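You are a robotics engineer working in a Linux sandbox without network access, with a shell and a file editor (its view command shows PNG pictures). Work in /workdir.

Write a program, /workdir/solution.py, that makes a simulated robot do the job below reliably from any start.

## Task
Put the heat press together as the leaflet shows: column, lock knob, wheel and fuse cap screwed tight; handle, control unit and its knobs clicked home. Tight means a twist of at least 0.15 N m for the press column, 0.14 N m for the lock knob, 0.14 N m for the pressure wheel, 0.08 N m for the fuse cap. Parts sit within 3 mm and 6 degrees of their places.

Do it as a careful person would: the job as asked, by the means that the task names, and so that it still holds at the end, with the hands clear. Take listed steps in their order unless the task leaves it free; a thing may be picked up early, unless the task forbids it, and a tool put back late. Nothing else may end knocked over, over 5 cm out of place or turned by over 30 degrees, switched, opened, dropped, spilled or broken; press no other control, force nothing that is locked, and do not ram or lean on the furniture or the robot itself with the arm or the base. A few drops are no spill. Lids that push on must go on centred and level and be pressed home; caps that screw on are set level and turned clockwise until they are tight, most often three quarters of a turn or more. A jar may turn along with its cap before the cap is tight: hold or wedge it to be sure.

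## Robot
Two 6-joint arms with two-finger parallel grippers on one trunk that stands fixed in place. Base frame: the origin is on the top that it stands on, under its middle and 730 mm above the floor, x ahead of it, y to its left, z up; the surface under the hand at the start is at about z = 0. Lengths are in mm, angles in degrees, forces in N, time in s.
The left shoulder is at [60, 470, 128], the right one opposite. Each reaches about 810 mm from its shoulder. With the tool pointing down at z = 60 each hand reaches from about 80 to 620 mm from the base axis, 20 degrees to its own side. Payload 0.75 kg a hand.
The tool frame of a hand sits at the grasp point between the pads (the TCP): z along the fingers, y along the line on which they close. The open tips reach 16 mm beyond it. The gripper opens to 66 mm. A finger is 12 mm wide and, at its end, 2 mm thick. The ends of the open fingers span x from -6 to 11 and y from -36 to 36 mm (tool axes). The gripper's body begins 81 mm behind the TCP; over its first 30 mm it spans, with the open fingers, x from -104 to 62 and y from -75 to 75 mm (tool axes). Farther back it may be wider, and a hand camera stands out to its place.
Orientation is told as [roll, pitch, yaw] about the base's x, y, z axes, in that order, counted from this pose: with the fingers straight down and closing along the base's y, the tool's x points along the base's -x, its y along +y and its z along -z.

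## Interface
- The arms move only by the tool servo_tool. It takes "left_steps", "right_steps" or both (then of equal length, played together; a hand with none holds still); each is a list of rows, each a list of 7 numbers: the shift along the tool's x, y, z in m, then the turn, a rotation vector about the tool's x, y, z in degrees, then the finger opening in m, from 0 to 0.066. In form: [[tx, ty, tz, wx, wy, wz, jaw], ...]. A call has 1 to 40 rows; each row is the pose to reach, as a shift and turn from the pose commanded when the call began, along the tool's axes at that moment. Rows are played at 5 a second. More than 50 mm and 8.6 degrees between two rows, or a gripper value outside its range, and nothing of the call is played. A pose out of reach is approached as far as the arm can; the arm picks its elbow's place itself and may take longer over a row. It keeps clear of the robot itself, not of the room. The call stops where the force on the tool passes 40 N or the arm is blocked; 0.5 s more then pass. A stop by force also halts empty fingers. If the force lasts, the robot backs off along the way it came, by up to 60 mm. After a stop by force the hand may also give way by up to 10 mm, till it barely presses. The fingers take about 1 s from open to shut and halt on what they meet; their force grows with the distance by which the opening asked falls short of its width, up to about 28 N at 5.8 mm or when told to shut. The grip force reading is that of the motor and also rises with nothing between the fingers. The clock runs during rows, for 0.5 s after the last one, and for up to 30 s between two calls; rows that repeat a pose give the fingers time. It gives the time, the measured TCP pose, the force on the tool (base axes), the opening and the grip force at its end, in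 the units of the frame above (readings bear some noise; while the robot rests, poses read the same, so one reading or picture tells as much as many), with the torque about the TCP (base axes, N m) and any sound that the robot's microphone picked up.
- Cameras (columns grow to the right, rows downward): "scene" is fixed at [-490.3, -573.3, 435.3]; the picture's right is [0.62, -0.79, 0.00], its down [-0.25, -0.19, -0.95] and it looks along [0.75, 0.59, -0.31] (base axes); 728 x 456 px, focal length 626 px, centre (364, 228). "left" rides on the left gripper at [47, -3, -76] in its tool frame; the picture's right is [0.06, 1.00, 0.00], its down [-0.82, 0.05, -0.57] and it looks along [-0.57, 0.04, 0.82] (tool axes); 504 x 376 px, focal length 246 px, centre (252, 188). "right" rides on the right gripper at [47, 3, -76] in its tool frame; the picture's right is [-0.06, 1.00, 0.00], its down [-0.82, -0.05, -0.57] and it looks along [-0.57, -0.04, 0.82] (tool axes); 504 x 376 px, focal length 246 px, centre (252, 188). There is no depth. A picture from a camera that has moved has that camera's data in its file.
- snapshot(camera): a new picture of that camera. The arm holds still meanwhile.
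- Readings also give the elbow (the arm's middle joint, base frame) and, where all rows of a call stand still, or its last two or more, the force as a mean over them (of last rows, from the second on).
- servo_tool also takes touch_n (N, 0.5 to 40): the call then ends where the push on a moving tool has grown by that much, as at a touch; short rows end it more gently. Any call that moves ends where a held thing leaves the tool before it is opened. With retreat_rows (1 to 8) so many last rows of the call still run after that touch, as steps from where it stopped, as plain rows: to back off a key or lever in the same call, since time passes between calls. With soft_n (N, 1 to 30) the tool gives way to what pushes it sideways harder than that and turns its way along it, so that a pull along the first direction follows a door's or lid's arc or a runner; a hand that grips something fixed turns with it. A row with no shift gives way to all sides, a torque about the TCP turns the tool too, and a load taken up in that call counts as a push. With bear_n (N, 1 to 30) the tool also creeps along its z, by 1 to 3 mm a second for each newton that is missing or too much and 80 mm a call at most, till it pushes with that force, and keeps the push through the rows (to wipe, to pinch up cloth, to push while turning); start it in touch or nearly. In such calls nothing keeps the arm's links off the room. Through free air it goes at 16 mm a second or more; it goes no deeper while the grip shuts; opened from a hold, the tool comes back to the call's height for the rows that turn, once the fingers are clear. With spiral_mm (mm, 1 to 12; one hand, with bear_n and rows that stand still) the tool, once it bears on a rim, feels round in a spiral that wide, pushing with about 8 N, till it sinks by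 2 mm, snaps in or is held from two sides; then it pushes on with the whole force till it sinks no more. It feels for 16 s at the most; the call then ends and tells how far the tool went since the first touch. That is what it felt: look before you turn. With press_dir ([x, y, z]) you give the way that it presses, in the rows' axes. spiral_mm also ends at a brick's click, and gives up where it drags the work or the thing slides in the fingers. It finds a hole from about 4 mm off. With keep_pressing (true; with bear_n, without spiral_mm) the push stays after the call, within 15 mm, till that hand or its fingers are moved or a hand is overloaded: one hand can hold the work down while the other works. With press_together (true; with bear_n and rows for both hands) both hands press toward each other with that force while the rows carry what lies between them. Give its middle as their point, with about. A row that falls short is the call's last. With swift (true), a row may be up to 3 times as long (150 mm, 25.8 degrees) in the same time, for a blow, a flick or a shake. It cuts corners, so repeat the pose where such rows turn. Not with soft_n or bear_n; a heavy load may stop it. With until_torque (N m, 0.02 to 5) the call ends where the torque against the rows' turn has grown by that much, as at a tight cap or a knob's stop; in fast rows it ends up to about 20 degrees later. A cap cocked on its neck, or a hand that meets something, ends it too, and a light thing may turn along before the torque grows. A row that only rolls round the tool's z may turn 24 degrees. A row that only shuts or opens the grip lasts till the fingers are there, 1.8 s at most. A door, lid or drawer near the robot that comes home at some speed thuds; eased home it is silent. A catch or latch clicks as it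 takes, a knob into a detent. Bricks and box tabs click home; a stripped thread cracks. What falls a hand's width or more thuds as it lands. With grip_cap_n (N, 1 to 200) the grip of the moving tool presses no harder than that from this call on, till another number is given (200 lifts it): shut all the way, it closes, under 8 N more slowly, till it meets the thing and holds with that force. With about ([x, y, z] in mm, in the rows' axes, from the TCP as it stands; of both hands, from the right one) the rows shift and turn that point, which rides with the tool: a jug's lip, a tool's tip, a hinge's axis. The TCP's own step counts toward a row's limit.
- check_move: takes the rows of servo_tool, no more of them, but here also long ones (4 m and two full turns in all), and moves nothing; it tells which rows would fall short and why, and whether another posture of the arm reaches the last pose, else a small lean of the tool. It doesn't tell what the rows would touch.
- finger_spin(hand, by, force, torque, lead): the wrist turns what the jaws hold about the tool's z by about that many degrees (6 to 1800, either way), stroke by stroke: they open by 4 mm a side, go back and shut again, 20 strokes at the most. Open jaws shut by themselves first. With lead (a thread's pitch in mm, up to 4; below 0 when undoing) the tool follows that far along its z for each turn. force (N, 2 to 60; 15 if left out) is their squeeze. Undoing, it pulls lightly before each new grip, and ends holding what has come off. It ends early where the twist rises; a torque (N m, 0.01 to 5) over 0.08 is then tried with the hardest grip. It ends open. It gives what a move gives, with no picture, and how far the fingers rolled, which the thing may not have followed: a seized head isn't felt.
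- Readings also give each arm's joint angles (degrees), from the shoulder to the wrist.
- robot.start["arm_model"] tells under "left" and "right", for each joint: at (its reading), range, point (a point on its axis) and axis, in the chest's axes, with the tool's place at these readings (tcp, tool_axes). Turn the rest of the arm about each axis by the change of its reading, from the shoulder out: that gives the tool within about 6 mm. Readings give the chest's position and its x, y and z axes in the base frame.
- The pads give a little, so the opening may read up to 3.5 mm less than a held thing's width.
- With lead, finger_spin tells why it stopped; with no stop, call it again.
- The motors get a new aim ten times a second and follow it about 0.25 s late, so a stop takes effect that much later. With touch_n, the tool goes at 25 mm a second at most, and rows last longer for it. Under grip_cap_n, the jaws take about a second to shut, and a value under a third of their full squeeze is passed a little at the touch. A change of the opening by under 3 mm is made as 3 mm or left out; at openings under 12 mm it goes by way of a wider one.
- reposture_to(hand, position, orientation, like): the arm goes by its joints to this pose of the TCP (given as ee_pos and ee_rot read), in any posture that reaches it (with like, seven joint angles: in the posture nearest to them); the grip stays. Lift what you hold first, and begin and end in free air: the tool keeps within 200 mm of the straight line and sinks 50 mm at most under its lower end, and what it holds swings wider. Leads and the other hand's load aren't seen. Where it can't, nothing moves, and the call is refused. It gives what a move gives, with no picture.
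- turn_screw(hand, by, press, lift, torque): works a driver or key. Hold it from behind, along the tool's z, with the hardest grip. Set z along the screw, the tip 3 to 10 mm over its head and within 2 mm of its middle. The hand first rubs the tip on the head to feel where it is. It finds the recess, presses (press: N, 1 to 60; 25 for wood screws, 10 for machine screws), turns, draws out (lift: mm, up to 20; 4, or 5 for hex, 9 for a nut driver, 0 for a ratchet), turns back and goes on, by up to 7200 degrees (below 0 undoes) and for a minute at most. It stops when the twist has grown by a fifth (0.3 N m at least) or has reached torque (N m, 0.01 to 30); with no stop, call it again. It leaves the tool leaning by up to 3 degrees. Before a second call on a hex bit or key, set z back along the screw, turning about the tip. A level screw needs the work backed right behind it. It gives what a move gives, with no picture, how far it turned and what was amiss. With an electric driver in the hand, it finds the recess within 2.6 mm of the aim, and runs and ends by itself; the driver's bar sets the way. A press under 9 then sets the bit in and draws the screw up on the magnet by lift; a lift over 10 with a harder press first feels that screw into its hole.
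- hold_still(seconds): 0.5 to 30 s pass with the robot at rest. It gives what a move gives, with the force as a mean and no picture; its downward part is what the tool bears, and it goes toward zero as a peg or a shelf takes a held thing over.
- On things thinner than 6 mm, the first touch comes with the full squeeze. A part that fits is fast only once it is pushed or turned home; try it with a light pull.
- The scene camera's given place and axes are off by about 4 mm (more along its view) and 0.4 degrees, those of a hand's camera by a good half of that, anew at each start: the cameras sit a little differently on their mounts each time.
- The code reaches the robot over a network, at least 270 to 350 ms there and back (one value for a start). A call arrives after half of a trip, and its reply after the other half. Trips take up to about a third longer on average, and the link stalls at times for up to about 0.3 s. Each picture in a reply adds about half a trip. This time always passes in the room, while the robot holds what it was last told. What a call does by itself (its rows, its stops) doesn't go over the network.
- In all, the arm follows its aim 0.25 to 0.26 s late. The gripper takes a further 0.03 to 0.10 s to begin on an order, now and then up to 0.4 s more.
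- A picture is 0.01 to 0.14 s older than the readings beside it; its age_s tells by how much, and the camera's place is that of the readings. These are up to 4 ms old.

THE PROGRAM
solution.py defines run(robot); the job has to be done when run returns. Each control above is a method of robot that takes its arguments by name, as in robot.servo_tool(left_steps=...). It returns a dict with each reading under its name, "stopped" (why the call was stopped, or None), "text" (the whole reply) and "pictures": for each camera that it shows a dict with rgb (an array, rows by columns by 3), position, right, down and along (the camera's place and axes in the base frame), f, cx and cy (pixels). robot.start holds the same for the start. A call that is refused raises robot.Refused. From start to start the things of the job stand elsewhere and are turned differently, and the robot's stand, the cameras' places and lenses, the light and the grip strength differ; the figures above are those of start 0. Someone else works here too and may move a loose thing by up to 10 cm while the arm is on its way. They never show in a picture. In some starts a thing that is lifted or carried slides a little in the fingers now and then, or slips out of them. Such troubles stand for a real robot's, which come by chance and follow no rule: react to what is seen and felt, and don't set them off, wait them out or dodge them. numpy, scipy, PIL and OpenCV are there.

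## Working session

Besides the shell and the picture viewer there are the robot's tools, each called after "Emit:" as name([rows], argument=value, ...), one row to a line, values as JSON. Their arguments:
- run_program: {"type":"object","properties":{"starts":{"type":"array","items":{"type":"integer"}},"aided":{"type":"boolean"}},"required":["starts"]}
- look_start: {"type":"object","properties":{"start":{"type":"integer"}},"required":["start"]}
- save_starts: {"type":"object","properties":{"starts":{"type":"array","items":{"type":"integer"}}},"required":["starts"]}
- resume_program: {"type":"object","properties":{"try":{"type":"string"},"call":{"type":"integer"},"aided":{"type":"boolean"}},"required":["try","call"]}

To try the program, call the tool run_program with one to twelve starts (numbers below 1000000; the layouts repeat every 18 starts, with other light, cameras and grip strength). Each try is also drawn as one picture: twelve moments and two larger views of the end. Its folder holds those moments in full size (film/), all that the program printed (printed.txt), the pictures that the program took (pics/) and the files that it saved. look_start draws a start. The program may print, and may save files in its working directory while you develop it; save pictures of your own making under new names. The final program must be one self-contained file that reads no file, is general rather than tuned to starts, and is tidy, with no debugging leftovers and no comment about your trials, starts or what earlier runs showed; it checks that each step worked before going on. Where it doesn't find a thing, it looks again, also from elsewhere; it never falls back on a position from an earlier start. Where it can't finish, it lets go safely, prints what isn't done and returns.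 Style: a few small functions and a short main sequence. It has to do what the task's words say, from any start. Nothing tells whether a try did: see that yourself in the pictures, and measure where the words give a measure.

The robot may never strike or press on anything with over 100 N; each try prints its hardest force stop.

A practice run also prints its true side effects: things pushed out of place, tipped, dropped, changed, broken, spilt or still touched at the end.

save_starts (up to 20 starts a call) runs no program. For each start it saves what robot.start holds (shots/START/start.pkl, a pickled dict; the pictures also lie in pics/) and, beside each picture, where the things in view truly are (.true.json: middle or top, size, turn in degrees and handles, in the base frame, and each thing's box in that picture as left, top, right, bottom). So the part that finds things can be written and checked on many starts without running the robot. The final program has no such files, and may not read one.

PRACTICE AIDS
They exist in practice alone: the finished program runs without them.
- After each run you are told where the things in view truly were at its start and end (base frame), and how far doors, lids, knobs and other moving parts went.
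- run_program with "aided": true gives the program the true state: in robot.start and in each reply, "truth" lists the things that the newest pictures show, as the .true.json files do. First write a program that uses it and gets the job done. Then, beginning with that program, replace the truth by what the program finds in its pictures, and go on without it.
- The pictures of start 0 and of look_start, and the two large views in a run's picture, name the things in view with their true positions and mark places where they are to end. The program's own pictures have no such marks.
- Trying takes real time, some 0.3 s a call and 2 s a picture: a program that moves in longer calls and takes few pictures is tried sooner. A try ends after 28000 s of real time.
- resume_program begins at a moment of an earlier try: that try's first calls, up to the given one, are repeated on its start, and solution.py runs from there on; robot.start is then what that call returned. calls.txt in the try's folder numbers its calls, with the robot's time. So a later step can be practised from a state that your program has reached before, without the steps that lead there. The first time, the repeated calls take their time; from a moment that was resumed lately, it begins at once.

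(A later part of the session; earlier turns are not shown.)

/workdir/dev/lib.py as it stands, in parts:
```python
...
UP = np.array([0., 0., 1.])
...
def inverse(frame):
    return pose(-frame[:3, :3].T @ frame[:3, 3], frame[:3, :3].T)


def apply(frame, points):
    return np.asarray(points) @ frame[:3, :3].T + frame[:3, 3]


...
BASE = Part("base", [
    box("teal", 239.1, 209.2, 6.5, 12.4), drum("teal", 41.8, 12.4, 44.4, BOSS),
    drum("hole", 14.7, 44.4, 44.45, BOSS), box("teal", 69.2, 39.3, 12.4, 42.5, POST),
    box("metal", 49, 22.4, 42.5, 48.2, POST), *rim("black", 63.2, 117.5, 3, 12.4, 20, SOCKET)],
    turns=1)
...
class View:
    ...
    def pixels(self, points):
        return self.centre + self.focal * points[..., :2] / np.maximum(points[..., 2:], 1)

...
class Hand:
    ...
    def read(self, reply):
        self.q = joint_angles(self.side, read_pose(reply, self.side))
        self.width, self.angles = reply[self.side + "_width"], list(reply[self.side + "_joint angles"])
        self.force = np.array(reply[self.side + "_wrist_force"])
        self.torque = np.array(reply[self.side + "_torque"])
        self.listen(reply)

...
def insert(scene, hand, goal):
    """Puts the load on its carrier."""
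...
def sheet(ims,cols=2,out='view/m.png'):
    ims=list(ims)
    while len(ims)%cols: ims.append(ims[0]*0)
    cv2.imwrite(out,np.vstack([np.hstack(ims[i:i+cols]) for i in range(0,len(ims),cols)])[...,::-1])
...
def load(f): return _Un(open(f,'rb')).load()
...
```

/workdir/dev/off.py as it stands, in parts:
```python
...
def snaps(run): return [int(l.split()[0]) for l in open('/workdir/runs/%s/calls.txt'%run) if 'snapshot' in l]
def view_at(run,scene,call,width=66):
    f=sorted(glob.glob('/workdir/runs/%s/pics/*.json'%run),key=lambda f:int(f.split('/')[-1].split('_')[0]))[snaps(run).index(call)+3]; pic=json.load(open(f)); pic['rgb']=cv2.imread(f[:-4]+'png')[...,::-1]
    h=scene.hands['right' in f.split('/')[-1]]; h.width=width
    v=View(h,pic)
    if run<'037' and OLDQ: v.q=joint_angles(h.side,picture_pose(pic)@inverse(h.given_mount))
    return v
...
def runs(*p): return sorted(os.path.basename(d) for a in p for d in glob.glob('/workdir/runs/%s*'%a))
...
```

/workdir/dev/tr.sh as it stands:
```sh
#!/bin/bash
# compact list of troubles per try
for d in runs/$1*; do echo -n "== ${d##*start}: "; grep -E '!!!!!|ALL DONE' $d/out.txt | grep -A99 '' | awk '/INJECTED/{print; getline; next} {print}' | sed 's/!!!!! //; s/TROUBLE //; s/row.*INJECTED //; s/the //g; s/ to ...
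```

Emit:
run_program(starts=[2000,2002,2004,2006,2008,2009,2011,2013,2015,2017], aided=true)

```text
start 2000: the program ran to its end; ended at 1557 s after 802 calls; force stops 0; side effects: none; picture: runs/050_start2000/film.png
truly, at the start (base frame, mm): heat press base middle [315.0, 45.0, 25.0], turned 18.0 degrees; lower platen middle [232.0, 392.0, 15.0], turned -90.0 degrees; silicone pad middle [315.0, 392.0, 11.0], turned -90.0 degrees; heater head middle [400.0, 392.0, 54.0], turned -90.0 degrees; coil spring middle [327.0, 255.0, 18.0], turned 46.0 degrees; spacer tube middle [147.0, 320.0, 40.0], turned -4.0 degrees; press arm middle [475.0, 367.0, 18.0], turned 0.0 degrees; fuse middle [385.0, -335.0, 21.0], turned -90.0 degrees; press column middle [465.0, 248.0, 73.0], turned -90.0 degrees; lock knob middle [212.0, -136.0, 17.0], turned -63.0 degrees; pressure wheel middle [129.0, -199.0, 12.0], turned -149.0 degrees; handle grip middle [276.0, -322.0, 18.0], turned -78.0 degrees; control unit middle [425.0, -175.0, 34.0], turned -90.0 degrees; heat knob middle [315.0, -170.0, 13.0], turned -90.0 degrees; time knob middle [431.0, -278.0, 13.0], turned -159.0 degrees; control tray middle [350.0, -250.0, 13.0], turned -90.0 degrees
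truly, at the end (base frame, mm): heat press base middle [315.0, 45.0, 25.0], turned 18.0 degrees; lower platen middle [291.0, -10.0, 50.0], turned 18.0 degrees; silicone pad middle [291.0, -11.0, 62.0], turned 18.0 degrees; heater head middle [292.0, -10.0, 117.0], turned -162.0 degrees; coil spring middle [292.0, -11.0, 111.0], turned 20.0 degrees; spacer tube middle [256.0, 95.0, 85.0], turned 29.0 degrees; press arm middle [274.0, 42.0, 137.0], turned 18.0 degrees; fuse middle [385.0, -335.0, 21.0], turned -90.0 degrees; press column middle [257.0, 95.0, 99.0], turned -116.0 degrees; lock knob middle [228.0, -141.0, 17.0], turned -64.0 degrees; pressure wheel middle [129.0, -199.0, 12.0], turned -149.0 degrees; handle grip middle [281.0, -321.0, 18.0], turned 1.0 degrees; control unit middle [392.0, 60.0, 42.0], turned 18.0 degrees; heat knob middle [315.0, -170.0, 13.0], turned -90.0 degrees; time knob middle [431.0, -278.0, 13.0], turned -159.0 degrees; fuse cap middle [286.0, -420.0, 7.0], turned 5.0 degrees

start 2002: the program ran to its end; ended at 1791 s after 824 calls; force stops 0; side effects: none; picture: runs/050_start2002/film.png
truly, at the start (base frame, mm): heat press base middle [366.0, 93.0, 25.0], turned -172.0 degrees; lower platen middle [235.0, 441.0, 15.0], turned -90.0 degrees; silicone pad middle [315.0, 341.0, 11.0], turned 94.0 degrees; heater head middle [365.0, 480.0, 54.0], turned 3.0 degrees; coil spring middle [122.0, 289.0, 13.0], turned -40.0 degrees; spacer tube middle [145.0, 310.0, 17.0], turned -118.0 degrees; press arm middle [478.0, 417.0, 18.0], turned 0.0 degrees; fuse middle [385.0, -285.0, 21.0], turned -90.0 degrees; press column middle [474.0, 297.0, 73.0], turned -90.0 degrees; lock knob middle [135.0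, -127.0, 12.0], turned -63.0 degrees; pressure wheel middle [104.0, -323.0, 12.0], turned 87.0 degrees; handle rod middle [460.0, -285.0, 48.0], turned -90.0 degrees; handle grip middle [136.0, -46.0, 13.0], turned -157.0 degrees; control unit middle [425.0, -125.0, 34.0], turned -90.0 degrees; heat knob middle [292.0, -114.0, 13.0], turned -11.0 degrees; time knob middle [302.0, -365.0, 8.0], turned 99.0 degrees
truly, at the end (base frame, mm): heat press base middle [366.0, 93.0, 25.0], turned -172.0 degrees; lower platen middle [399.0, 142.0, 50.0], turned -173.0 degrees; silicone pad middle [400.0, 143.0, 62.0], turned 7.0 degrees; heater head middle [402.0, 143.0, 117.0], turned 6.0 degrees; coil spring middle [402.0, 142.0, 111.0], turned -48.0 degrees; spacer tube middle [415.0, 33.0, 85.0], turned -92.0 degrees; press arm middle [408.0, 88.0, 137.0], turned -173.0 degrees; fuse middle [385.0, -285.0, 21.0], turned -90.0 degrees; press column middle [415.0, 34.0, 99.0], turned -129.0 degrees; lock knob middle [135.0, -127.0, 12.0], turned -63.0 degrees; pressure wheel middle [104.0, -323.0, 12.0], turned 87.0 degrees; handle rod middle [460.0, -285.0, 48.0], turned -90.0 degrees; handle grip middle [136.0, -46.0, 13.0], turned -157.0 degrees; control unit middle [288.0, 92.0, 42.0], turned -172.0 degrees; heat knob middle [292.0, -114.0, 13.0], turned -11.0 degrees; time knob middle [302.0, -365.0, 8.0], turned 99.0 degrees

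start 2004: the program ran to its end; ended at 1871 s after 826 calls; force stops 0; side effects: none; picture: runs/050_start2004/film.png
truly, at the start (base frame, mm): heat press base middle [330.0, 112.0, 25.0], turned -96.0 degrees; lower platen middle [265.0, 425.0, 15.0], turned 15.0 degrees; silicone pad middle [320.0, 335.0, 11.0], turned -4.0 degrees; heater head middle [400.0, 442.0, 54.0], turned -90.0 degrees; press arm middle [475.0, 417.0, 18.0], turned 0.0 degrees; press column middle [465.0, 298.0, 73.0], turned -90.0 degrees; lock knob middle [52.0, -92.0, 12.0], turned -155.0 degrees; pressure wheel middle [264.0, -93.0, 17.0], turned 34.0 degrees; handle rod middle [460.0, -285.0, 48.0], turned -90.0 degrees; control unit middle [425.0, -125.0, 34.0], turned -90.0 degrees; heat knob middle [331.0, -108.0, 13.0], turned 50.0 degrees; time knob middle [369.0, -180.0, 13.0], turned -19.0 degrees; control tray middle [350.0, -200.0, 13.0], turned -90.0 degrees; heat press leaflet middle [615.0, 95.0, 133.0], turned -90.0 degrees; platen tray middle [350.0, 390.0, 10.0], turned -90.0 degrees
truly, at the end (base frame, mm): heat press base middle [330.0, 112.0, 25.0], turned -96.0 degrees; lower platen middle [290.0, 157.0, 50.0], turned -96.0 degrees; silicone pad middle [292.0, 163.0, 65.0], turned -94.0 degrees; heater head middle [400.0, 442.0, 54.0], turned -90.0 degrees; spacer tube middle [400.0, 145.0, 85.0], turned 98.0 degrees; press arm middle [475.0, 417.0, 18.0], turned 0.0 degrees; fuse middle [385.0, -285.0, 21.0], turned -90.0 degrees; press column middle [399.0, 145.0, 99.0], turned -111.0 degrees; pressure wheel middle [264.0, -93.0, 17.0], turned 34.0 degrees; handle rod middle [460.0, -285.0, 48.0], turned -90.0 degrees;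 handle grip middle [124.0, -290.0, 13.0], turned -98.0 degrees; control unit middle [312.0, 36.0, 42.0], turned -97.0 degrees; heat knob middle [331.0, -108.0, 13.0], turned 50.0 degrees; time knob middle [369.0, -180.0, 13.0], turned -19.0 degrees; fuse cap middle [488.0, -369.0, 7.0], turned -140.0 degrees; platen tray middle [350.0, 390.0, 10.0], turned -90.0 degrees

start 2006: the program ran to its end; ended at 1575 s after 647 calls; force stops 0; side effects: none; picture: runs/050_start2006/film.png
truly, at the start (base frame, mm): heat press base middle [348.0, 76.0, 25.0], turned -96.0 degrees; lower platen middle [232.0, 442.0, 15.0], turned -90.0 degrees; silicone pad middle [315.0, 442.0, 11.0], turned -90.0 degrees; heater head middle [400.0, 442.0, 54.0], turned -90.0 degrees; spacer tube middle [239.0, 290.0, 45.0], turned 20.0 degrees; press arm middle [475.0, 417.0, 18.0], turned 0.0 degrees; fuse middle [385.0, -285.0, 21.0], turned -90.0 degrees; press column middle [465.0, 298.0, 73.0], turned -90.0 degrees; lock knob middle [210.0, -150.0, 17.0], turned -93.0 degrees; pressure wheel middle [144.0, -221.0, 12.0], turned 151.0 degrees; handle rod middle [460.0, -285.0, 48.0], turned -90.0 degrees; handle grip middle [216.0, -100.0, 18.0], turned 102.0 degrees; control unit middle [425.0, -125.0, 34.0], turned -90.0 degrees; heat knob middle [281.0, -86.0, 13.0], turned -137.0 degrees; time knob middle [342.0, -257.0, 13.0], turned 121.0 degrees; fuse cap middle [292.0, -282.0, 12.0], turned -85.0 degrees
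truly, at the end (base frame, mm): heat press base middle [349.0, 76.0, 25.0], turned -96.0 degrees; lower platen middle [356.0, 205.0, 22.0], turned -33.0 degrees; silicone pad middle [315.0, 442.0, 11.0], turned -90.0 degrees; heater head middle [400.0, 442.0, 54.0], turned -90.0 degrees; spacer tube middle [417.0, 109.0, 85.0], turned 14.0 degrees; press arm middle [475.0, 417.0, 18.0], turned 0.0 degrees; fuse middle [385.0, -285.0, 21.0], turned -90.0 degrees; press column middle [417.0, 109.0, 99.0], turned -109.0 degrees; lock knob middle [210.0, -150.0, 17.0], turned -93.0 degrees; pressure wheel middle [144.0, -221.0, 12.0], turned 151.0 degrees; handle rod middle [460.0, -285.0, 48.0], turned -90.0 degrees; handle grip middle [220.0, -99.0, 18.0], turned 23.0 degrees; control unit middle [331.0, -1.0, 42.0], turned -96.0 degrees; heat knob middle [281.0, -86.0, 13.0], turned -137.0 degrees; time knob middle [342.0, -257.0, 13.0], turned 121.0 degrees; fuse cap middle [292.0, -282.0, 12.0], turned -85.0 degrees

start 2008: the program ran to its end; ended at 1221 s after 607 calls; force stops 0; side effects: none; picture: runs/050_start2008/film.png
truly, at the start (base frame, mm): heat press base middle [366.0, 57.0, 25.0], turned 99.0 degrees; lower platen middle [232.0, 392.0, 15.0], turned -90.0 degrees; silicone pad middle [315.0, 392.0, 11.0], turned -90.0 degrees; heater head middle [400.0, 392.0, 54.0], turned -90.0 degrees; coil spring middle [313.0, 309.0, 18.0], turned 6.0 degrees; spacer tube middle [284.0, 248.0, 45.0], turned 10.0 degrees; press arm middle [475.0, 367.0, 18.0], turned 0.0 degrees; fuse middle [376.0, -327.0, 21.0], turned -90.0 degrees; press column middle [465.0, 248.0, 73.0], turned -90.0 degrees; pressure wheel middle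 [235.0, -129.0, 17.0], turned 107.0 degrees; handle rod middle [451.0, -327.0, 48.0], turned -90.0 degrees; handle grip middle [219.0, -244.0, 18.0], turned 8.0 degrees; control unit middle [415.0, -167.0, 34.0], turned -90.0 degrees; heat knob middle [305.0, -163.0, 13.0], turned -90.0 degrees; time knob middle [235.0, -416.0, 8.0], turned -163.0 degrees; fuse cap middle [302.0, -322.0, 12.0], turned 128.0 degrees
truly, at the end (base frame, mm): heat press base middle [366.0, 57.0, 25.0], turned 99.0 degrees; lower platen middle [428.0, 72.0, 41.0], turned 173.0 degrees; silicone pad middle [315.0, 392.0, 11.0], turned -90.0 degrees; heater head middle [400.0, 392.0, 54.0], turned -90.0 degrees; coil spring middle [313.0, 309.0, 18.0], turned 6.0 degrees; spacer tube middle [308.0, 7.0, 85.0], turned 19.0 degrees; press arm middle [475.0, 367.0, 18.0], turned 0.0 degrees; fuse middle [376.0, -327.0, 21.0], turned -90.0 degrees; press column middle [308.0, 7.0, 99.0], turned -139.0 degrees; lock knob middle [80.0, -140.0, 12.0], turned -31.0 degrees; pressure wheel middle [235.0, -129.0, 17.0], turned 107.0 degrees; handle rod middle [451.0, -327.0, 48.0], turned -90.0 degrees; handle grip middle [218.0, -242.0, 18.0], turned 83.0 degrees; control unit middle [364.0, 136.0, 42.0], turned 99.0 degrees; heat knob middle [305.0, -163.0, 13.0], turned -90.0 degrees; time knob middle [235.0, -416.0, 8.0], turned -163.0 degrees

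start 2009: the program ran to its end; ended at 1874 s after 826 calls; force stops 0; side effects: none; picture: runs/050_start2009/film.png
truly, at the start (base frame, mm): heat press base middle [357.0, 31.0, 25.0], turned 6.0 degrees; lower platen middle [219.0, 404.0, 15.0], turned -91.0 degrees; silicone pad middle [302.0, 403.0, 11.0], turned -91.0 degrees; heater head middle [373.0, 354.0, 54.0], turned -99.0 degrees; coil spring middle [230.0, 306.0, 18.0], turned 12.0 degrees; spacer tube middle [211.0, 249.0, 45.0], turned -15.0 degrees; press arm middle [461.0, 375.0, 18.0], turned -1.0 degrees; fuse middle [385.0, -335.0, 21.0], turned -90.0 degrees; press column middle [449.0, 256.0, 73.0], turned -91.0 degrees; handle rod middle [460.0, -335.0, 48.0], turned -90.0 degrees; handle grip middle [262.0, -166.0, 18.0], turned -139.0 degrees; control unit middle [425.0, -175.0, 34.0], turned -90.0 degrees; heat knob middle [342.0, -136.0, 13.0], turned 152.0 degrees; time knob middle [232.0, -410.0, 8.0], turned -179.0 degrees; fuse cap middle [375.0, -270.0, 12.0], turned -145.0 degrees; control tray middle [350.0, -250.0, 13.0], turned -90.0 degrees
truly, at the end (base frame, mm): heat press base middle [357.0, 31.0, 25.0], turned 6.0 degrees; lower platen middle [323.0, -19.0, 50.0], turned 6.0 degrees; silicone pad middle [320.0, -9.0, 65.0], turned -173.0 degrees; heater head middle [373.0, 354.0, 54.0], turned -99.0 degrees; coil spring middle [230.0, 306.0, 18.0], turned 12.0 degrees; spacer tube middle [310.0, 91.0, 85.0], turned 5.0 degrees; press arm middle [461.0, 375.0, 18.0], turned -1.0 degrees; fuse middle [385.0, -335.0, 21.0], turned -90.0 degrees; press column middle [310.0, 91.0, 99.0], turned -113.0 degrees; lock knob middle [101.0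, -138.0, 12.0], turned -175.0 degrees; pressure wheel middle [111.0, -332.0, 12.0], turned -168.0 degrees; handle rod middle [460.0, -335.0, 48.0], turned -90.0 degrees; handle grip middle [262.0, -166.0, 18.0], turned -140.0 degrees; control unit middle [436.0, 30.0, 42.0], turned 6.0 degrees; heat knob middle [342.0, -136.0, 13.0], turned 152.0 degrees; time knob middle [232.0, -410.0, 8.0], turned -179.0 degrees

start 2011: the program ran to its end; ended at 1590 s after 833 calls; force stops 1, the hardest at 40 N; side effects: none; picture: runs/050_start2011/film.png
truly, at the start (base frame, mm): heat press base middle [348.0, 66.0, 25.0], turned -8.0 degrees; lower platen middle [227.0, 407.0, 15.0], turned -91.0 degrees; silicone pad middle [310.0, 406.0, 11.0], turned -91.0 degrees; heater head middle [395.0, 404.0, 54.0], turned -91.0 degrees; spacer tube middle [317.0, 312.0, 45.0], turned -168.0 degrees; press arm middle [470.0, 377.0, 18.0], turned -1.0 degrees; fuse middle [385.0, -335.0, 21.0], turned -90.0 degrees; press column middle [457.0, 259.0, 73.0], turned -91.0 degrees; lock knob middle [59.0, -129.0, 12.0], turned -115.0 degrees; pressure wheel middle [83.0, -280.0, 12.0], turned -80.0 degrees; handle rod middle [460.0, -335.0, 48.0], turned -90.0 degrees; handle grip middle [255.0, -177.0, 18.0], turned -145.0 degrees; control unit middle [425.0, -175.0, 34.0], turned -90.0 degrees; heat knob middle [322.0, -150.0, 13.0], turned 5.0 degrees; time knob middle [334.0, -295.0, 13.0], turned 119.0 degrees; fuse cap middle [313.0, -415.0, 7.0], turned 2.0 degrees
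truly, at the end (base frame, mm): heat press base middle [348.0, 66.0, 25.0], turned -8.0 degrees; lower platen middle [302.0, 27.0, 50.0], turned -8.0 degrees; silicone pad middle [303.0, 27.0, 62.0], turned -8.0 degrees; heater head middle [304.0, 26.0, 117.0], turned 172.0 degrees; coil spring middle [304.0, 26.0, 111.0], turned 87.0 degrees; spacer tube middle [318.0, 135.0, 85.0], turned -176.0 degrees; press arm middle [311.0, 81.0, 137.0], turned -7.0 degrees; fuse middle [385.0, -335.0, 21.0], turned -90.0 degrees; press column middle [318.0, 136.0, 99.0], turned -112.0 degrees; lock knob middle [59.0, -129.0, 12.0], turned -115.0 degrees; pressure wheel middle [83.0, -280.0, 12.0], turned -80.0 degrees; handle rod middle [460.0, -335.0, 48.0], turned -90.0 degrees; handle grip middle [258.0, -181.0, 18.0], turned -65.0 degrees; control unit middle [424.0, 45.0, 42.0], turned -8.0 degrees; heat knob middle [294.0, -151.0, 13.0], turned 60.0 degrees; time knob middle [334.0, -295.0, 13.0], turned 119.0 degrees

start 2013: the program ran to its end; ended at 3639 s after 1490 calls; force stops 0; side effects: none; picture: runs/050_start2013/film.png
truly, at the start (base frame, mm): heat press base middle [351.0, -70.0, 25.0], turned -86.0 degrees; lower platen middle [28.0, 206.0, 10.0], turned 65.0 degrees; silicone pad middle [315.0, 292.0, 11.0], turned -90.0 degrees; heater head middle [400.0, 292.0, 54.0], turned -90.0 degrees; coil spring middle [237.0, 319.0, 18.0], turned 13.0 degrees; spacer tube middle [298.0, 174.0, 45.0], turned -33.0 degrees; press arm middle [475.0, 267.0, 18.0], turned 0.0 degrees; fuse middle [385.0, -435.0, 21.0], turned -90.0 degrees; press column middle [465.0, 148.0, 73.0], turned -90.0 degrees; lock knob middle [124.0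, -329.0, 12.0], turned 179.0 degrees; pressure wheel middle [12.0, -336.0, 12.0], turned 101.0 degrees; handle rod middle [460.0, -435.0, 48.0], turned -90.0 degrees; handle grip middle [69.0, -225.0, 13.0], turned -168.0 degrees; control unit middle [425.0, -275.0, 34.0], turned -90.0 degrees; heat knob middle [315.0, -270.0, 13.0], turned -90.0 degrees; time knob middle [270.0, -513.0, 8.0], turned 127.0 degrees
truly, at the end (base frame, mm): heat press base middle [351.0, -70.0, 25.0], turned -86.0 degrees; lower platen middle [303.0, -34.0, 50.0], turned 94.0 degrees; silicone pad middle [303.0, -35.0, 62.0], turned 94.0 degrees; heater head middle [301.0, -26.0, 117.0], turned -88.0 degrees; coil spring middle [237.0, 319.0, 18.0], turned 13.0 degrees; spacer tube middle [413.0, -26.0, 85.0], turned -43.0 degrees; press arm middle [475.0, 267.0, 18.0], turned 0.0 degrees; fuse middle [385.0, -435.0, 21.0], turned -90.0 degrees; press column middle [413.0, -26.0, 99.0], turned -101.0 degrees; lock knob middle [124.0, -329.0, 12.0], turned 179.0 degrees; pressure wheel middle [12.0, -336.0, 12.0], turned 101.0 degrees; handle rod middle [460.0, -435.0, 48.0], turned -90.0 degrees; handle grip middle [69.0, -225.0, 13.0], turned -168.0 degrees; control unit middle [342.0, -158.0, 50.0], turned -25.0 degrees; heat knob middle [315.0, -270.0, 13.0], turned -90.0 degrees; time knob middle [270.0, -513.0, 8.0], turned 127.0 degrees

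start 2015: the program ran to its end; ended at 2250 s after 878 calls; force stops 0; side effects: none; picture: runs/050_start2015/film.png
truly, at the start (base frame, mm): heat press base middle [362.0, 66.0, 25.0], turned 9.0 degrees; lower platen middle [232.0, 392.0, 15.0], turned -90.0 degrees; silicone pad middle [315.0, 392.0, 11.0], turned -90.0 degrees; heater head middle [392.0, 345.0, 54.0], turned -102.0 degrees; coil spring middle [122.0, 227.0, 13.0], turned 11.0 degrees; spacer tube middle [94.0, 321.0, 40.0], turned -161.0 degrees; press arm middle [475.0, 367.0, 18.0], turned 0.0 degrees; fuse middle [385.0, -335.0, 21.0], turned -90.0 degrees; press column middle [465.0, 248.0, 73.0], turned -90.0 degrees; lock knob middle [176.0, -169.0, 14.0], turned -152.0 degrees; pressure wheel middle [162.0, -293.0, 12.0], turned 136.0 degrees; handle rod middle [460.0, -335.0, 48.0], turned -90.0 degrees; handle grip middle [245.0, -299.0, 18.0], turned -11.0 degrees; control unit middle [425.0, -175.0, 34.0], turned -90.0 degrees; heat knob middle [341.0, -148.0, 13.0], turned 99.0 degrees; time knob middle [415.0, -317.0, 13.0], turned 58.0 degrees
truly, at the end (base frame, mm): heat press base middle [362.0, 66.0, 25.0], turned 9.0 degrees; lower platen middle [225.0, 303.0, 20.0], turned -55.0 degrees; silicone pad middle [315.0, 392.0, 11.0], turned -90.0 degrees; heater head middle [392.0, 345.0, 54.0], turned -102.0 degrees; coil spring middle [122.0, 227.0, 13.0], turned 11.0 degrees; spacer tube middle [313.0, 125.0, 85.0], turned -137.0 degrees; press arm middle [475.0, 367.0, 18.0], turned 0.0 degrees; fuse middle [385.0, -335.0, 21.0], turned -90.0 degrees; press column middle [313.0, 125.0, 99.0], turned -110.0 degrees; lock knob middle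 [176.0, -169.0, 14.0], turned -152.0 degrees; pressure wheel middle [162.0, -293.0, 12.0], turned 136.0 degrees; handle rod middle [460.0, -335.0, 48.0], turned -90.0 degrees; handle grip middle [247.0, -294.0, 18.0], turned 68.0 degrees; control unit middle [441.0, 68.0, 42.0], turned 9.0 degrees; heat knob middle [341.0, -148.0, 13.0], turned 99.0 degrees; time knob middle [415.0, -317.0, 13.0], turned 58.0 degrees

start 2017: the program ran to its end; ended at 1288 s after 524 calls; force stops 3, the hardest at 42 N; side effects: none; picture: runs/050_start2017/film.png
truly, at the start (base frame, mm): heat press base middle [341.0, 156.0, 25.0], turned 171.0 degrees; lower platen middle [232.0, 492.0, 15.0], turned -90.0 degrees; silicone pad middle [315.0, 492.0, 11.0], turned -90.0 degrees; heater head middle [400.0, 492.0, 54.0], turned -90.0 degrees; coil spring middle [273.0, 333.0, 18.0], turned -172.0 degrees; press arm middle [475.0, 467.0, 18.0], turned 0.0 degrees; fuse middle [385.0, -235.0, 21.0], turned -90.0 degrees; press column middle [465.0, 348.0, 73.0], turned -90.0 degrees; lock knob middle [232.0, -220.0, 17.0], turned 75.0 degrees; pressure wheel middle [110.0, -244.0, 12.0], turned -7.0 degrees; handle rod middle [460.0, -235.0, 48.0], turned -90.0 degrees; handle grip middle [83.0, -60.0, 13.0], turned -151.0 degrees; control unit middle [405.0, -75.0, 34.0], turned -113.0 degrees; heat knob middle [290.0, -72.0, 13.0], turned 104.0 degrees; time knob middle [436.0, -154.0, 13.0], turned -68.0 degrees; fuse cap middle [421.0, -257.0, 12.0], turned -13.0 degrees
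truly, at the end (base frame, mm): heat press base middle [341.0, 156.0, 25.0], turned 171.0 degrees; lower platen middle [397.0, 252.0, 44.0], turned -125.0 degrees; silicone pad middle [315.0, 492.0, 11.0], turned -90.0 degrees; heater head middle [400.0, 492.0, 54.0], turned -90.0 degrees; coil spring middle [273.0, 333.0, 18.0], turned -172.0 degrees; spacer tube middle [369.0, 85.0, 85.0], turned 74.0 degrees; press arm middle [475.0, 467.0, 18.0], turned 0.0 degrees; fuse middle [385.0, -235.0, 21.0], turned -90.0 degrees; press column middle [370.0, 85.0, 99.0], turned -145.0 degrees; lock knob middle [232.0, -220.0, 17.0], turned 75.0 degrees; pressure wheel middle [110.0, -244.0, 12.0], turned -7.0 degrees; handle rod middle [460.0, -235.0, 48.0], turned -90.0 degrees; handle grip middle [83.0, -60.0, 13.0], turned -151.0 degrees; control unit middle [265.0, 178.0, 42.0], turned 171.0 degrees; heat knob middle [290.0, -72.0, 13.0], turned 104.0 degrees; time knob middle [436.0, -154.0, 13.0], turned -68.0 degrees
```

```bash
cd /workdir; dev/tr.sh 050 | cut -c1-520; cat > dev/landed.py <<'E'
from off import *
for run in runs(*sys.argv[1:]):
    L=open('runs/%s/out.txt'%run).read().split('\n'); C=sorted(int(f.split('/')[-1][:-4]) for f in glob.glob('runs/%s/ck/*.pkl'%run))
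    for i,l in enumerate(L):
        if 'INJECTED DROP' in l:
            name=l.split('DROP ')[1]; n=int(l.split()[2]); m=next(int(x.split()[0]) for x in L[i:] if ' locate '+name in x)
            c=next((c for c in C if c>=m),C[-1]); t=load('runs/%s/ck/%d.pkl'%(run,c))[1][name]
            res=next(x for x in L[i:] if 'CHECKPOINT '+name in x or 'GAVE UP' in x)
            print(run[-4:],name.split()[-1],n,*l.split()[3:7],t['centre'],'tilt',t['tilt'],'OK' if 'CHECK' in res else 'FAIL')
E
python3 dev/landed.py 050 | sort -k2,2 -s
```

```text
== 2000: 241 DROP lower platen|297 DROP pad|353 DROP heater head|449 DROP arm|489 NOPLAN arm|651 control unit NOTTHERE|752 DROP control unit|ALL DONE|
== 2002: 353 DROP lower platen|412 lower platen NOTTHERE|488 DROP pad|557 DROP heater head|691 DROP arm|776 DROP control unit|ALL DONE|
== 2004: 244 DROP lower platen|349 DROP pad|444 NOPLAN pad|501 NOPLAN pad|580 NOPLAN pad|671 NOPLAN pad|761 NOPLAN pad|GAVE UP pad|793 DROP control unit|
== 2006: 228 DROP lower platen|256 NOPLAN lower platen|327 fingers missed lower platen|445 lower platen does not go into|463 lower platen NOTTHERE|553 lower platen does not go into|GAVE UP lower platen|587 DROP control unit|ALL DONE|
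== 2008: 243 DROP lower platen|305 NOPLAN lower platen|342 lower platen NOTTHERE|358 fingers missed lower platen|413 NOPLAN lower platen|472 NOPLAN lower platen|GAVE UP lower platen|560 DROP control unit|ALL DONE|
== 2009: 255 DROP lower platen|291 lower platen NOTTHERE|358 DROP pad|416 NOPLAN pad|468 NOPLAN pad|520 NOPLAN pad|650 NOPLAN pad|703 NOPLAN pad|GAVE UP pad|712 control unit NOTTHERE|732 DROP control unit|ALL DONE|
== 2011: 230 DROP lower platen|291 DROP pad|294 pad is not between fingers|416 DROP heater head|435 left hand was stopped on its way|526 DROP arm|674 DROP control unit|ALL DONE|
== 2013: 288 DROP lower platen|346 DROP pad|406 DROP heater head|519 heater head is not to be seen|628 fingers do not get down round heater head|734 heater head is not to be seen|848 heater head is not to be seen|890 fingers missed heater head|GAVE UP heater head|954 DROP control unit|1059 NOPLAN control unit|1159 NOPLAN control unit|1263 NOPLAN control unit|1383 NOPLAN control unit|1487 NOPLAN control unit|GAVE UP control unit|
== 2015: 239 DROP lower platen|347 lower platen does not go into|467 lower platen does not go into|582 lower platen does not go into|687 lower platen does not go into|791 lower platen does not go into|GAVE UP lower platen|823 DROP control unit|ALL DONE|
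== 2017: 244 DROP lower platen|296 NOPLAN lower platen|351 NOPLAN lower platen|381 right hand was stopped on its way|389 right hand was stopped on its way|393 right hand was stopped on its way|GAVE UP lower platen|403 control unit NOTTHERE|424 DROP control unit|ALL DONE|
2000 arm 449 row 9 z 194 [364.0, 112.0, 34.0] tilt 0 OK
2002 arm 691 row 9 z 116 [477.0, 330.0, 31.0] tilt 5 OK
2000 head 353 row 7 z 84 [415.0, 188.0, 65.0] tilt 3 OK
2002 head 557 row 8 z 91 [429.0, 233.0, 56.0] tilt 18 OK
2000 pad 297 row 9 z 109 [376.0, 196.0, 19.0] tilt 0 OK
2002 pad 488 row 11 z 105 [412.0, 216.0, 15.0] tilt 160 OK
2004 pad 349 row 15 z 77 [292.0, 163.0, 65.0] tilt 0 FAIL
2000 platen 241 row 5 z 95 [255.0, 336.0, 15.0] tilt 0 OK
2002 platen 353 row 10 z 101 [365.0, 229.0, 16.0] tilt 15 OK
2004 platen 244 row 7 z 101 [313.0, 221.0, 23.0] tilt 0 OK
2000 unit 752 row 17 z 24 [171.0, -66.0, 29.0] tilt 0 OK
2002 unit 776 row 8 z 129 [390.0, -77.0, 41.0] tilt 8 OKTraceback (most recent call last):
  File "/workdir/dev/landed.py", line 6, in <module>
    name=l.split('DROP ')[1]; n=int(l.split()[2]); m=next(int(x.split()[0]) for x in L[i:] if ' locate '+name in x)
                                                     ~~~~^^^^^^^^^^^^^^^^^^^^^^^^^^^^^^^^^^^^^^^^^^^^^^^^^^^^^^^^^^
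StopIteration
```

```bash
cd /workdir; sed -i "s/if 'INJECTED DROP' in l:/if l.startswith('!!!') and 'INJECTED DROP' in l:/; s/m=next(int(x.split()\[0\]) for x in L\[i:\] if ' locate '+name in x)/m=next((int(x.split()[0]) for x in L[i:] if ' locate '+name in x),n+9)/; s/res=next(x for x in L\[i:\] if 'CHECKPOINT '+name in x or 'GAVE UP' in x)/res=next((x for x in L[i:] if 'CHECKPOINT '+name in x or 'GAVE UP' in x),'?')/" dev/landed.py; python3 dev/landed.py 050 | sort -k2,2 -s; wc -l runs/050*/out.txt; ls runs/050_start2006; uptime
```

```text
2000 arm 449 row 9 z 194 [364.0, 112.0, 34.0] tilt 0 OK
2002 arm 691 row 9 z 116 [477.0, 330.0, 31.0] tilt 5 OK
2011 arm 526 row 9 z 205 [371.0, 121.0, 26.0] tilt 0 OK
2000 head 353 row 7 z 84 [415.0, 188.0, 65.0] tilt 3 OK
2002 head 557 row 8 z 91 [429.0, 233.0, 56.0] tilt 18 OK
2011 head 416 row 6 z 171 [389.0, 292.0, 57.0] tilt 9 OK
2013 head 406 row 13 z 105 [304.0, -23.0, 117.0] tilt 0 FAIL
2000 pad 297 row 9 z 109 [376.0, 196.0, 19.0] tilt 0 OK
2002 pad 488 row 11 z 105 [412.0, 216.0, 15.0] tilt 160 OK
2004 pad 349 row 15 z 77 [292.0, 163.0, 65.0] tilt 0 FAIL
2009 pad 358 row 18 z 77 [320.0, -9.0, 65.0] tilt 1 FAIL
2011 pad 291 row 6 z 159 [346.0, 329.0, 11.0] tilt 0 OK
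2013 pad 346 row 6 z 103 [358.0, 137.0, 17.0] tilt 6 OK
2000 platen 241 row 5 z 95 [255.0, 336.0, 15.0] tilt 0 OK
2002 platen 353 row 10 z 101 [365.0, 229.0, 16.0] tilt 15 OK
2004 platen 244 row 7 z 101 [313.0, 221.0, 23.0] tilt 0 OK
2006 platen 228 row 10 z 101 [328.0, 173.0, 38.0] tilt 43 FAIL
2008 platen 243 row 16 z 98 [418.0, 69.0, 41.0] tilt 53 FAIL
2009 platen 255 row 7 z 173 [320.0, 234.0, 21.0] tilt 6 OK
2011 platen 230 row 8 z 166 [323.0, 278.0, 19.0] tilt 4 OK
2013 platen 288 row 9 z 95 [216.0, 221.0, 19.0] tilt 8 OK
2015 platen 239 row 7 z 149 [222.0, 295.0, 20.0] tilt 174 FAIL
2017 platen 244 row 10 z 98 [398.0, 252.0, 44.0] tilt 33 FAIL
2000 unit 752 row 17 z 24 [171.0, -66.0, 29.0] tilt 0 OK
2002 unit 776 row 8 z 129 [390.0, -77.0, 41.0] tilt 8 OK
2004 unit 793 row 9 z 20 [312.0, 36.0, 43.0] tilt 1 OK
2006 unit 587 row 8 z 74 [348.0, -18.0, 50.0] tilt 0 OK
2008 unit 560 row 21 z 27 [185.0, 8.0, 29.0] tilt 0 OK
2009 unit 732 row 4 z 86 [446.0, -93.0, 35.0] tilt 18 OK
2011 unit 674 row 6 z 200 [358.0, -83.0, 29.0] tilt 0 OK
2013 unit 954 row 10 z 188 [342.0, -158.0, 50.0] tilt 0 FAIL
2015 unit 823 row 5 z 89 [436.0, 68.0, 50.0] tilt 0 OK
2017 unit 424 row 21 z 42 [389.0, -92.0, 34.0] tilt 0 OK
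   418 runs/050_start2000/out.txt
   465 runs/050_start2002/out.txt
   435 runs/050_start2004/out.txt
   423 runs/050_start2006/out.txt
   332 runs/050_start2008/out.txt
   414 runs/050_start2009/out.txt
   436 runs/050_start2011/out.txt
   702 runs/050_start2013/out.txt
  1228 runs/050_start2015/out.txt
   345 runs/050_start2017/out.txt
  5198 total
calls.txt
ck
film
film.png
o
out.txt
pics
plays.txt
printed.txt
solution.py
survey.pkl
 18:41:41 up  4:21,  0 users,  load average: 0.00, 0.05, 0.60
```

```bash
cd /workdir; python3 - <<'E'
import sys; sys.path.insert(0,'dev')
from off import *
ims=[]
for run,name,n in (('2006','lower platen',228),('2008','lower platen',243),('2017','lower platen',244),('2015','lower platen',239),('2004','silicone pad',349),('2009','silicone pad',358),('2013','heater head',406),('2013','control unit',954)):
    run='050_start'+run; S=[s for s in snaps(run) if s>n][:2]; tr=load('runs/%s/ck/%d.pkl'%(run,[s for s in snaps(run) if s>n][2]-1))[1]
    for s in S:
        sc=load('runs/%s/ck/%d.pkl'%(run,s-1))[0]; v=view_at(run,sc,s); c=np.array(tr[name]['centre'])+(sc.poses[BASE][:3,3]-tr['heat press base']['centre'])*(1,1,0)
        p=apply(inverse(v.camera),c); u=v.pixels(p); h=100*v.focal/p[2]
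        im=cv2.warpAffine(np.clip(v.image,0,255).astype(np.uint8),np.array([[150/h,0,150-u[0]*150/h],[0,150/h,150-u[1]*150/h]]),(300,300),flags=cv2.INTER_CUBIC); cv2.putText(im,run[-4:]+' '+name,(2,12),0,.45,(255,0,0)); ims.append(im)
sheet(ims,4)
E
```

```text
(no output)
```

View /workdir/view/m.png

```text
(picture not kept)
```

```bash
cd /workdir; for a in "2004 349 450 pad" "2009 358 420 pad" "2013 406 530 head" "2013 954 1060 unit" "2006 228 330 platen" "2008 243 360 platen" "2017 244 352 platen"; do set -- $a; echo "== $a"; awk -v a=$2 -v b=$3 '/^ [0-9]+ /{n=$1} /TROUBLE/{n=$3} n>a&&n<=b' runs/050_start$1/out.txt | grep -E "locate [a-z]+ $4|PROPPED|TROUBLE|#####" | cut -c1-125 | head -8; done
```

```text
== 2004 349 450 pad
 356 locate silicone pad: 0.09 s0.27 q0.33 (332 148) L177 | 0.08 s0.27 q0.30 (332 148) L-3 | 0.08 s0.35 q0.22 (292 159) U-4
 381 locate silicone pad: 0.07 s0.23 q0.28 (336 240) L-93 | 0.06 s0.23 q0.26 (336 240) L87 | 0.05 s0.24 q0.22 (336 172) L-3
 381 locate silicone pad: 0.07 s0.24 q0.29 (338 240) L-93 | 0.06 s0.24 q0.24 (338 240) L87 | 0.05 s0.24 q0.20 (336 172) L177
 386 locate silicone pad: 0.08 s0.19 q0.43 (336 244) L-96 | 0.08 s0.19 q0.43 (336 244) L84 | 0.08 s0.20 q0.40 (358 242) L84
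 386 locate silicone pad: 0.07 s0.24 q0.27 (336 240) L-93 | 0.06 s0.24 q0.27 (336 240) L87 | 0.05 s0.24 q0.21 (336 172) L177
 390 locate silicone pad: 0.08 s0.19 q0.41 (354 242) L84 | 0.07 s0.19 q0.40 (354 242) L-96 | 0.04 s0.18 q0.21 (328 244) L87
 390 locate silicone pad: 0.07 s0.24 q0.27 (336 240) L87 | 0.06 s0.24 q0.27 (336 240) L-93 | 0.05 s0.24 q0.21 (336 172) L177
 394 locate silicone pad: 0.08 s0.19 q0.40 (354 242) L84 | 0.08 s0.19 q0.40 (354 242) L-96 | 0.02 s0.18 q0.11 (336 180) L168
== 2009 358 420 pad
 366 locate silicone pad: 0.19 s0.47 q0.41 (304 20) L-84 | 0.17 s0.47 q0.36 (304 20) L96 | 0.14 s0.47 q0.29 (307 9) L100
 391 locate silicone pad: 0.18 s0.37 q0.48 (310 26) L102 | 0.18 s0.37 q0.47 (310 26) L-78 | 0.09 s0.37 q0.25 (314 19) L-82
 397 locate silicone pad: 0.20 s0.37 q0.55 (306 14) L96 | 0.14 s0.37 q0.37 (307 9) L99 | 0.13 s0.37 q0.36 (306 14) L-84
!!!!! TROUBLE 416 neither hand can take the silicone pad to its place
== 2013 406 530 head
 413 locate heater head: 0.09 s0.35 q0.26 (304 -21) U-89 | 0.08 s0.31 q0.24 (376 -14) L-0 | 0.07 s0.35 q0.21 (305 -31) U-90
 439 locate heater head: 0.05 s0.26 q0.19 (328 48) U0 | 0.04 s0.24 q0.16 (386 -38) L-176 | 0.03 s0.27 q0.09 (88 -218) U111
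 439 locate heater head: 0.05 s0.28 q0.20 (328 48) U0 | 0.03 s0.18 q0.18 (326 78) L-93 | 0.03 s0.18 q0.14 (324 78) L84
 439 locate heater head: 0.05 s0.28 q0.20 (328 48) U0 | 0.03 s0.18 q0.18 (326 78) L-93 | 0.03 s0.18 q0.14 (324 78) L84
 439 locate heater head: 0.05 s0.28 q0.20 (328 48) U0 | 0.03 s0.18 q0.18 (326 78) L-93 | 0.03 s0.18 q0.14 (324 78) L84
 465 locate heater head: 0.10 s0.28 q0.37 (338 34) U3 | 0.09 s0.28 q0.34 (368 -24) U90 | 0.08 s0.28 q0.28 (370 8) U93
 465 locate heater head: 0.14 s0.32 q0.44 (390 -22) L-0 | 0.10 s0.28 q0.35 (338 34) U3 | 0.08 s0.27 q0.30 (368 -24) U90
 470 locate heater head: 0.12 s0.29 q0.43 (274 46) U0 | 0.11 s0.27 q0.40 (290 -104) U93 | 0.10 s0.26 q0.38 (360 -24) L-0
== 2013 954 1060 unit
 961 locate control unit: 0.02 s0.35 q0.07 (358 -140) U-0
 987 locate control unit: 
 987 locate control unit: 
 987 locate control unit: 
 987 locate control unit: 
 1013 locate control unit: 0.05 s0.18 q0.28 (376 98) L90 | 0.05 s0.18 q0.26 (376 104) L90 | 0.05 s0.18 q0.26 (374 103) L90
 1013 locate control unit: 0.05 s0.18 q0.28 (376 98) L90 | 0.05 s0.18 q0.26 (376 104) L90 | 0.05 s0.18 q0.26 (374 103) L90
 1018 locate control unit: 0.09 s0.20 q0.45 (360 100) L-87 | 0.08 s0.35 q0.23 (374 103) L90 | 0.08 s0.35 q0.22 (372 103) L90
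== 2006 228 330 platen
 235 locate lower platen: 0.15 s0.23 q0.64 (327 177) L53 | 0.14 s0.30 q0.45 (341 163) U142 | 0.13 s0.30 q0.44 (348 161) U142
   PROPPED (321.4 169.2 47.4) yaw 142.8 tilt 93.0
!!!!! TROUBLE 256 neither hand can take the lower platen to its place
 284 locate lower platen: 0.18 s0.38 q0.47 (332 169) U144 | 0.15 s0.38 q0.40 (332 170) U143 | 0.15 s0.38 q0.39 (337 172) U139
   PROPPED (332.9 169.6 24.3) yaw 144.1 tilt 4.2
 289 locate lower platen: 0.16 s0.35 q0.46 (330 168) U141 | 0.15 s0.35 q0.42 (328 171) U143 | 0.14 s0.35 q0.39 (331 169) U144
##### lower platen left cost 453 lean 10 [160.  75.   0.]
!!!!! TROUBLE 327 the fingers missed the lower platen
== 2008 243 360 platen
 250 locate lower platen: 0.10 s0.25 q0.38 (420 64) U171 | 0.09 s0.25 q0.35 (416 61) U171 | 0.07 s0.25 q0.29 (415 64) U171
 275 locate lower platen: 0.13 s0.27 q0.48 (416 62) U174 | 0.12 s0.27 q0.45 (414 65) U172 | 0.12 s0.27 q0.44 (414 66) U171
 281 locate lower platen: 0.15 s0.35 q0.44 (416 64) U172 | 0.14 s0.35 q0.41 (409 63) U172 | 0.14 s0.20 q0.69 (510 526) L-90
!!!!! TROUBLE 305 neither hand can take the lower platen to its place
 333 locate lower platen: 0.14 s0.27 q0.52 (415 68) U172 | 0.13 s0.27 q0.51 (413 67) U172 | 0.13 s0.27 q0.48 (416 62) U174
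   PROPPED (415.4 66.5 35.6) yaw 172.1 tilt 11.7
 339 locate lower platen: 0.19 s0.35 q0.55 (414 68) U172 | 0.14 s0.35 q0.41 (412 63) U169 | 0.13 s0.35 q0.38 (411 61) U170
##### lower platen left cost 79 lean 10 True
== 2017 244 352 platen
 251 locate lower platen: 0.05 s0.18 q0.30 (598 -228) L-0 | 0.03 s0.18 q0.19 (598 -228) L180 | 0.03 s0.35 q0.09 (390 194) U90
 276 locate lower platen: 0.14 s0.32 q0.45 (294 -542) L-90 | 0.14 s0.32 q0.43 (294 -542) L90 | 0.13 s0.30 q0.42 (222 -558) L9
 276 locate lower platen: 0.14 s0.32 q0.45 (294 -542) L-90 | 0.14 s0.32 q0.43 (294 -542) L90 | 0.13 s0.30 q0.42 (222 -558) L9
 281 locate lower platen: 0.15 s0.34 q0.45 (234 -572) L-90 | 0.14 s0.34 q0.41 (225 -580) L89 | 0.13 s0.34 q0.40 (234 -572) L9
!!!!! TROUBLE 296 neither hand can take the lower platen to its place
 324 locate lower platen: 0.12 s0.31 q0.39 (444 -544) L90 | 0.12 s0.29 q0.41 (382 -542) L90 | 0.11 s0.30 q0.38 (222 -556) L-9
 324 locate lower platen: 0.12 s0.31 q0.39 (444 -544) L90 | 0.12 s0.29 q0.41 (382 -542) L90 | 0.11 s0.30 q0.38 (222 -556) L-9
 328 locate lower platen: 0.15 s0.36 q0.41 (481 -556) L-90 | 0.14 s0.36 q0.38 (480 -551) L-90 | 0.08 s0.36 q0.23 (482 -572) L
```

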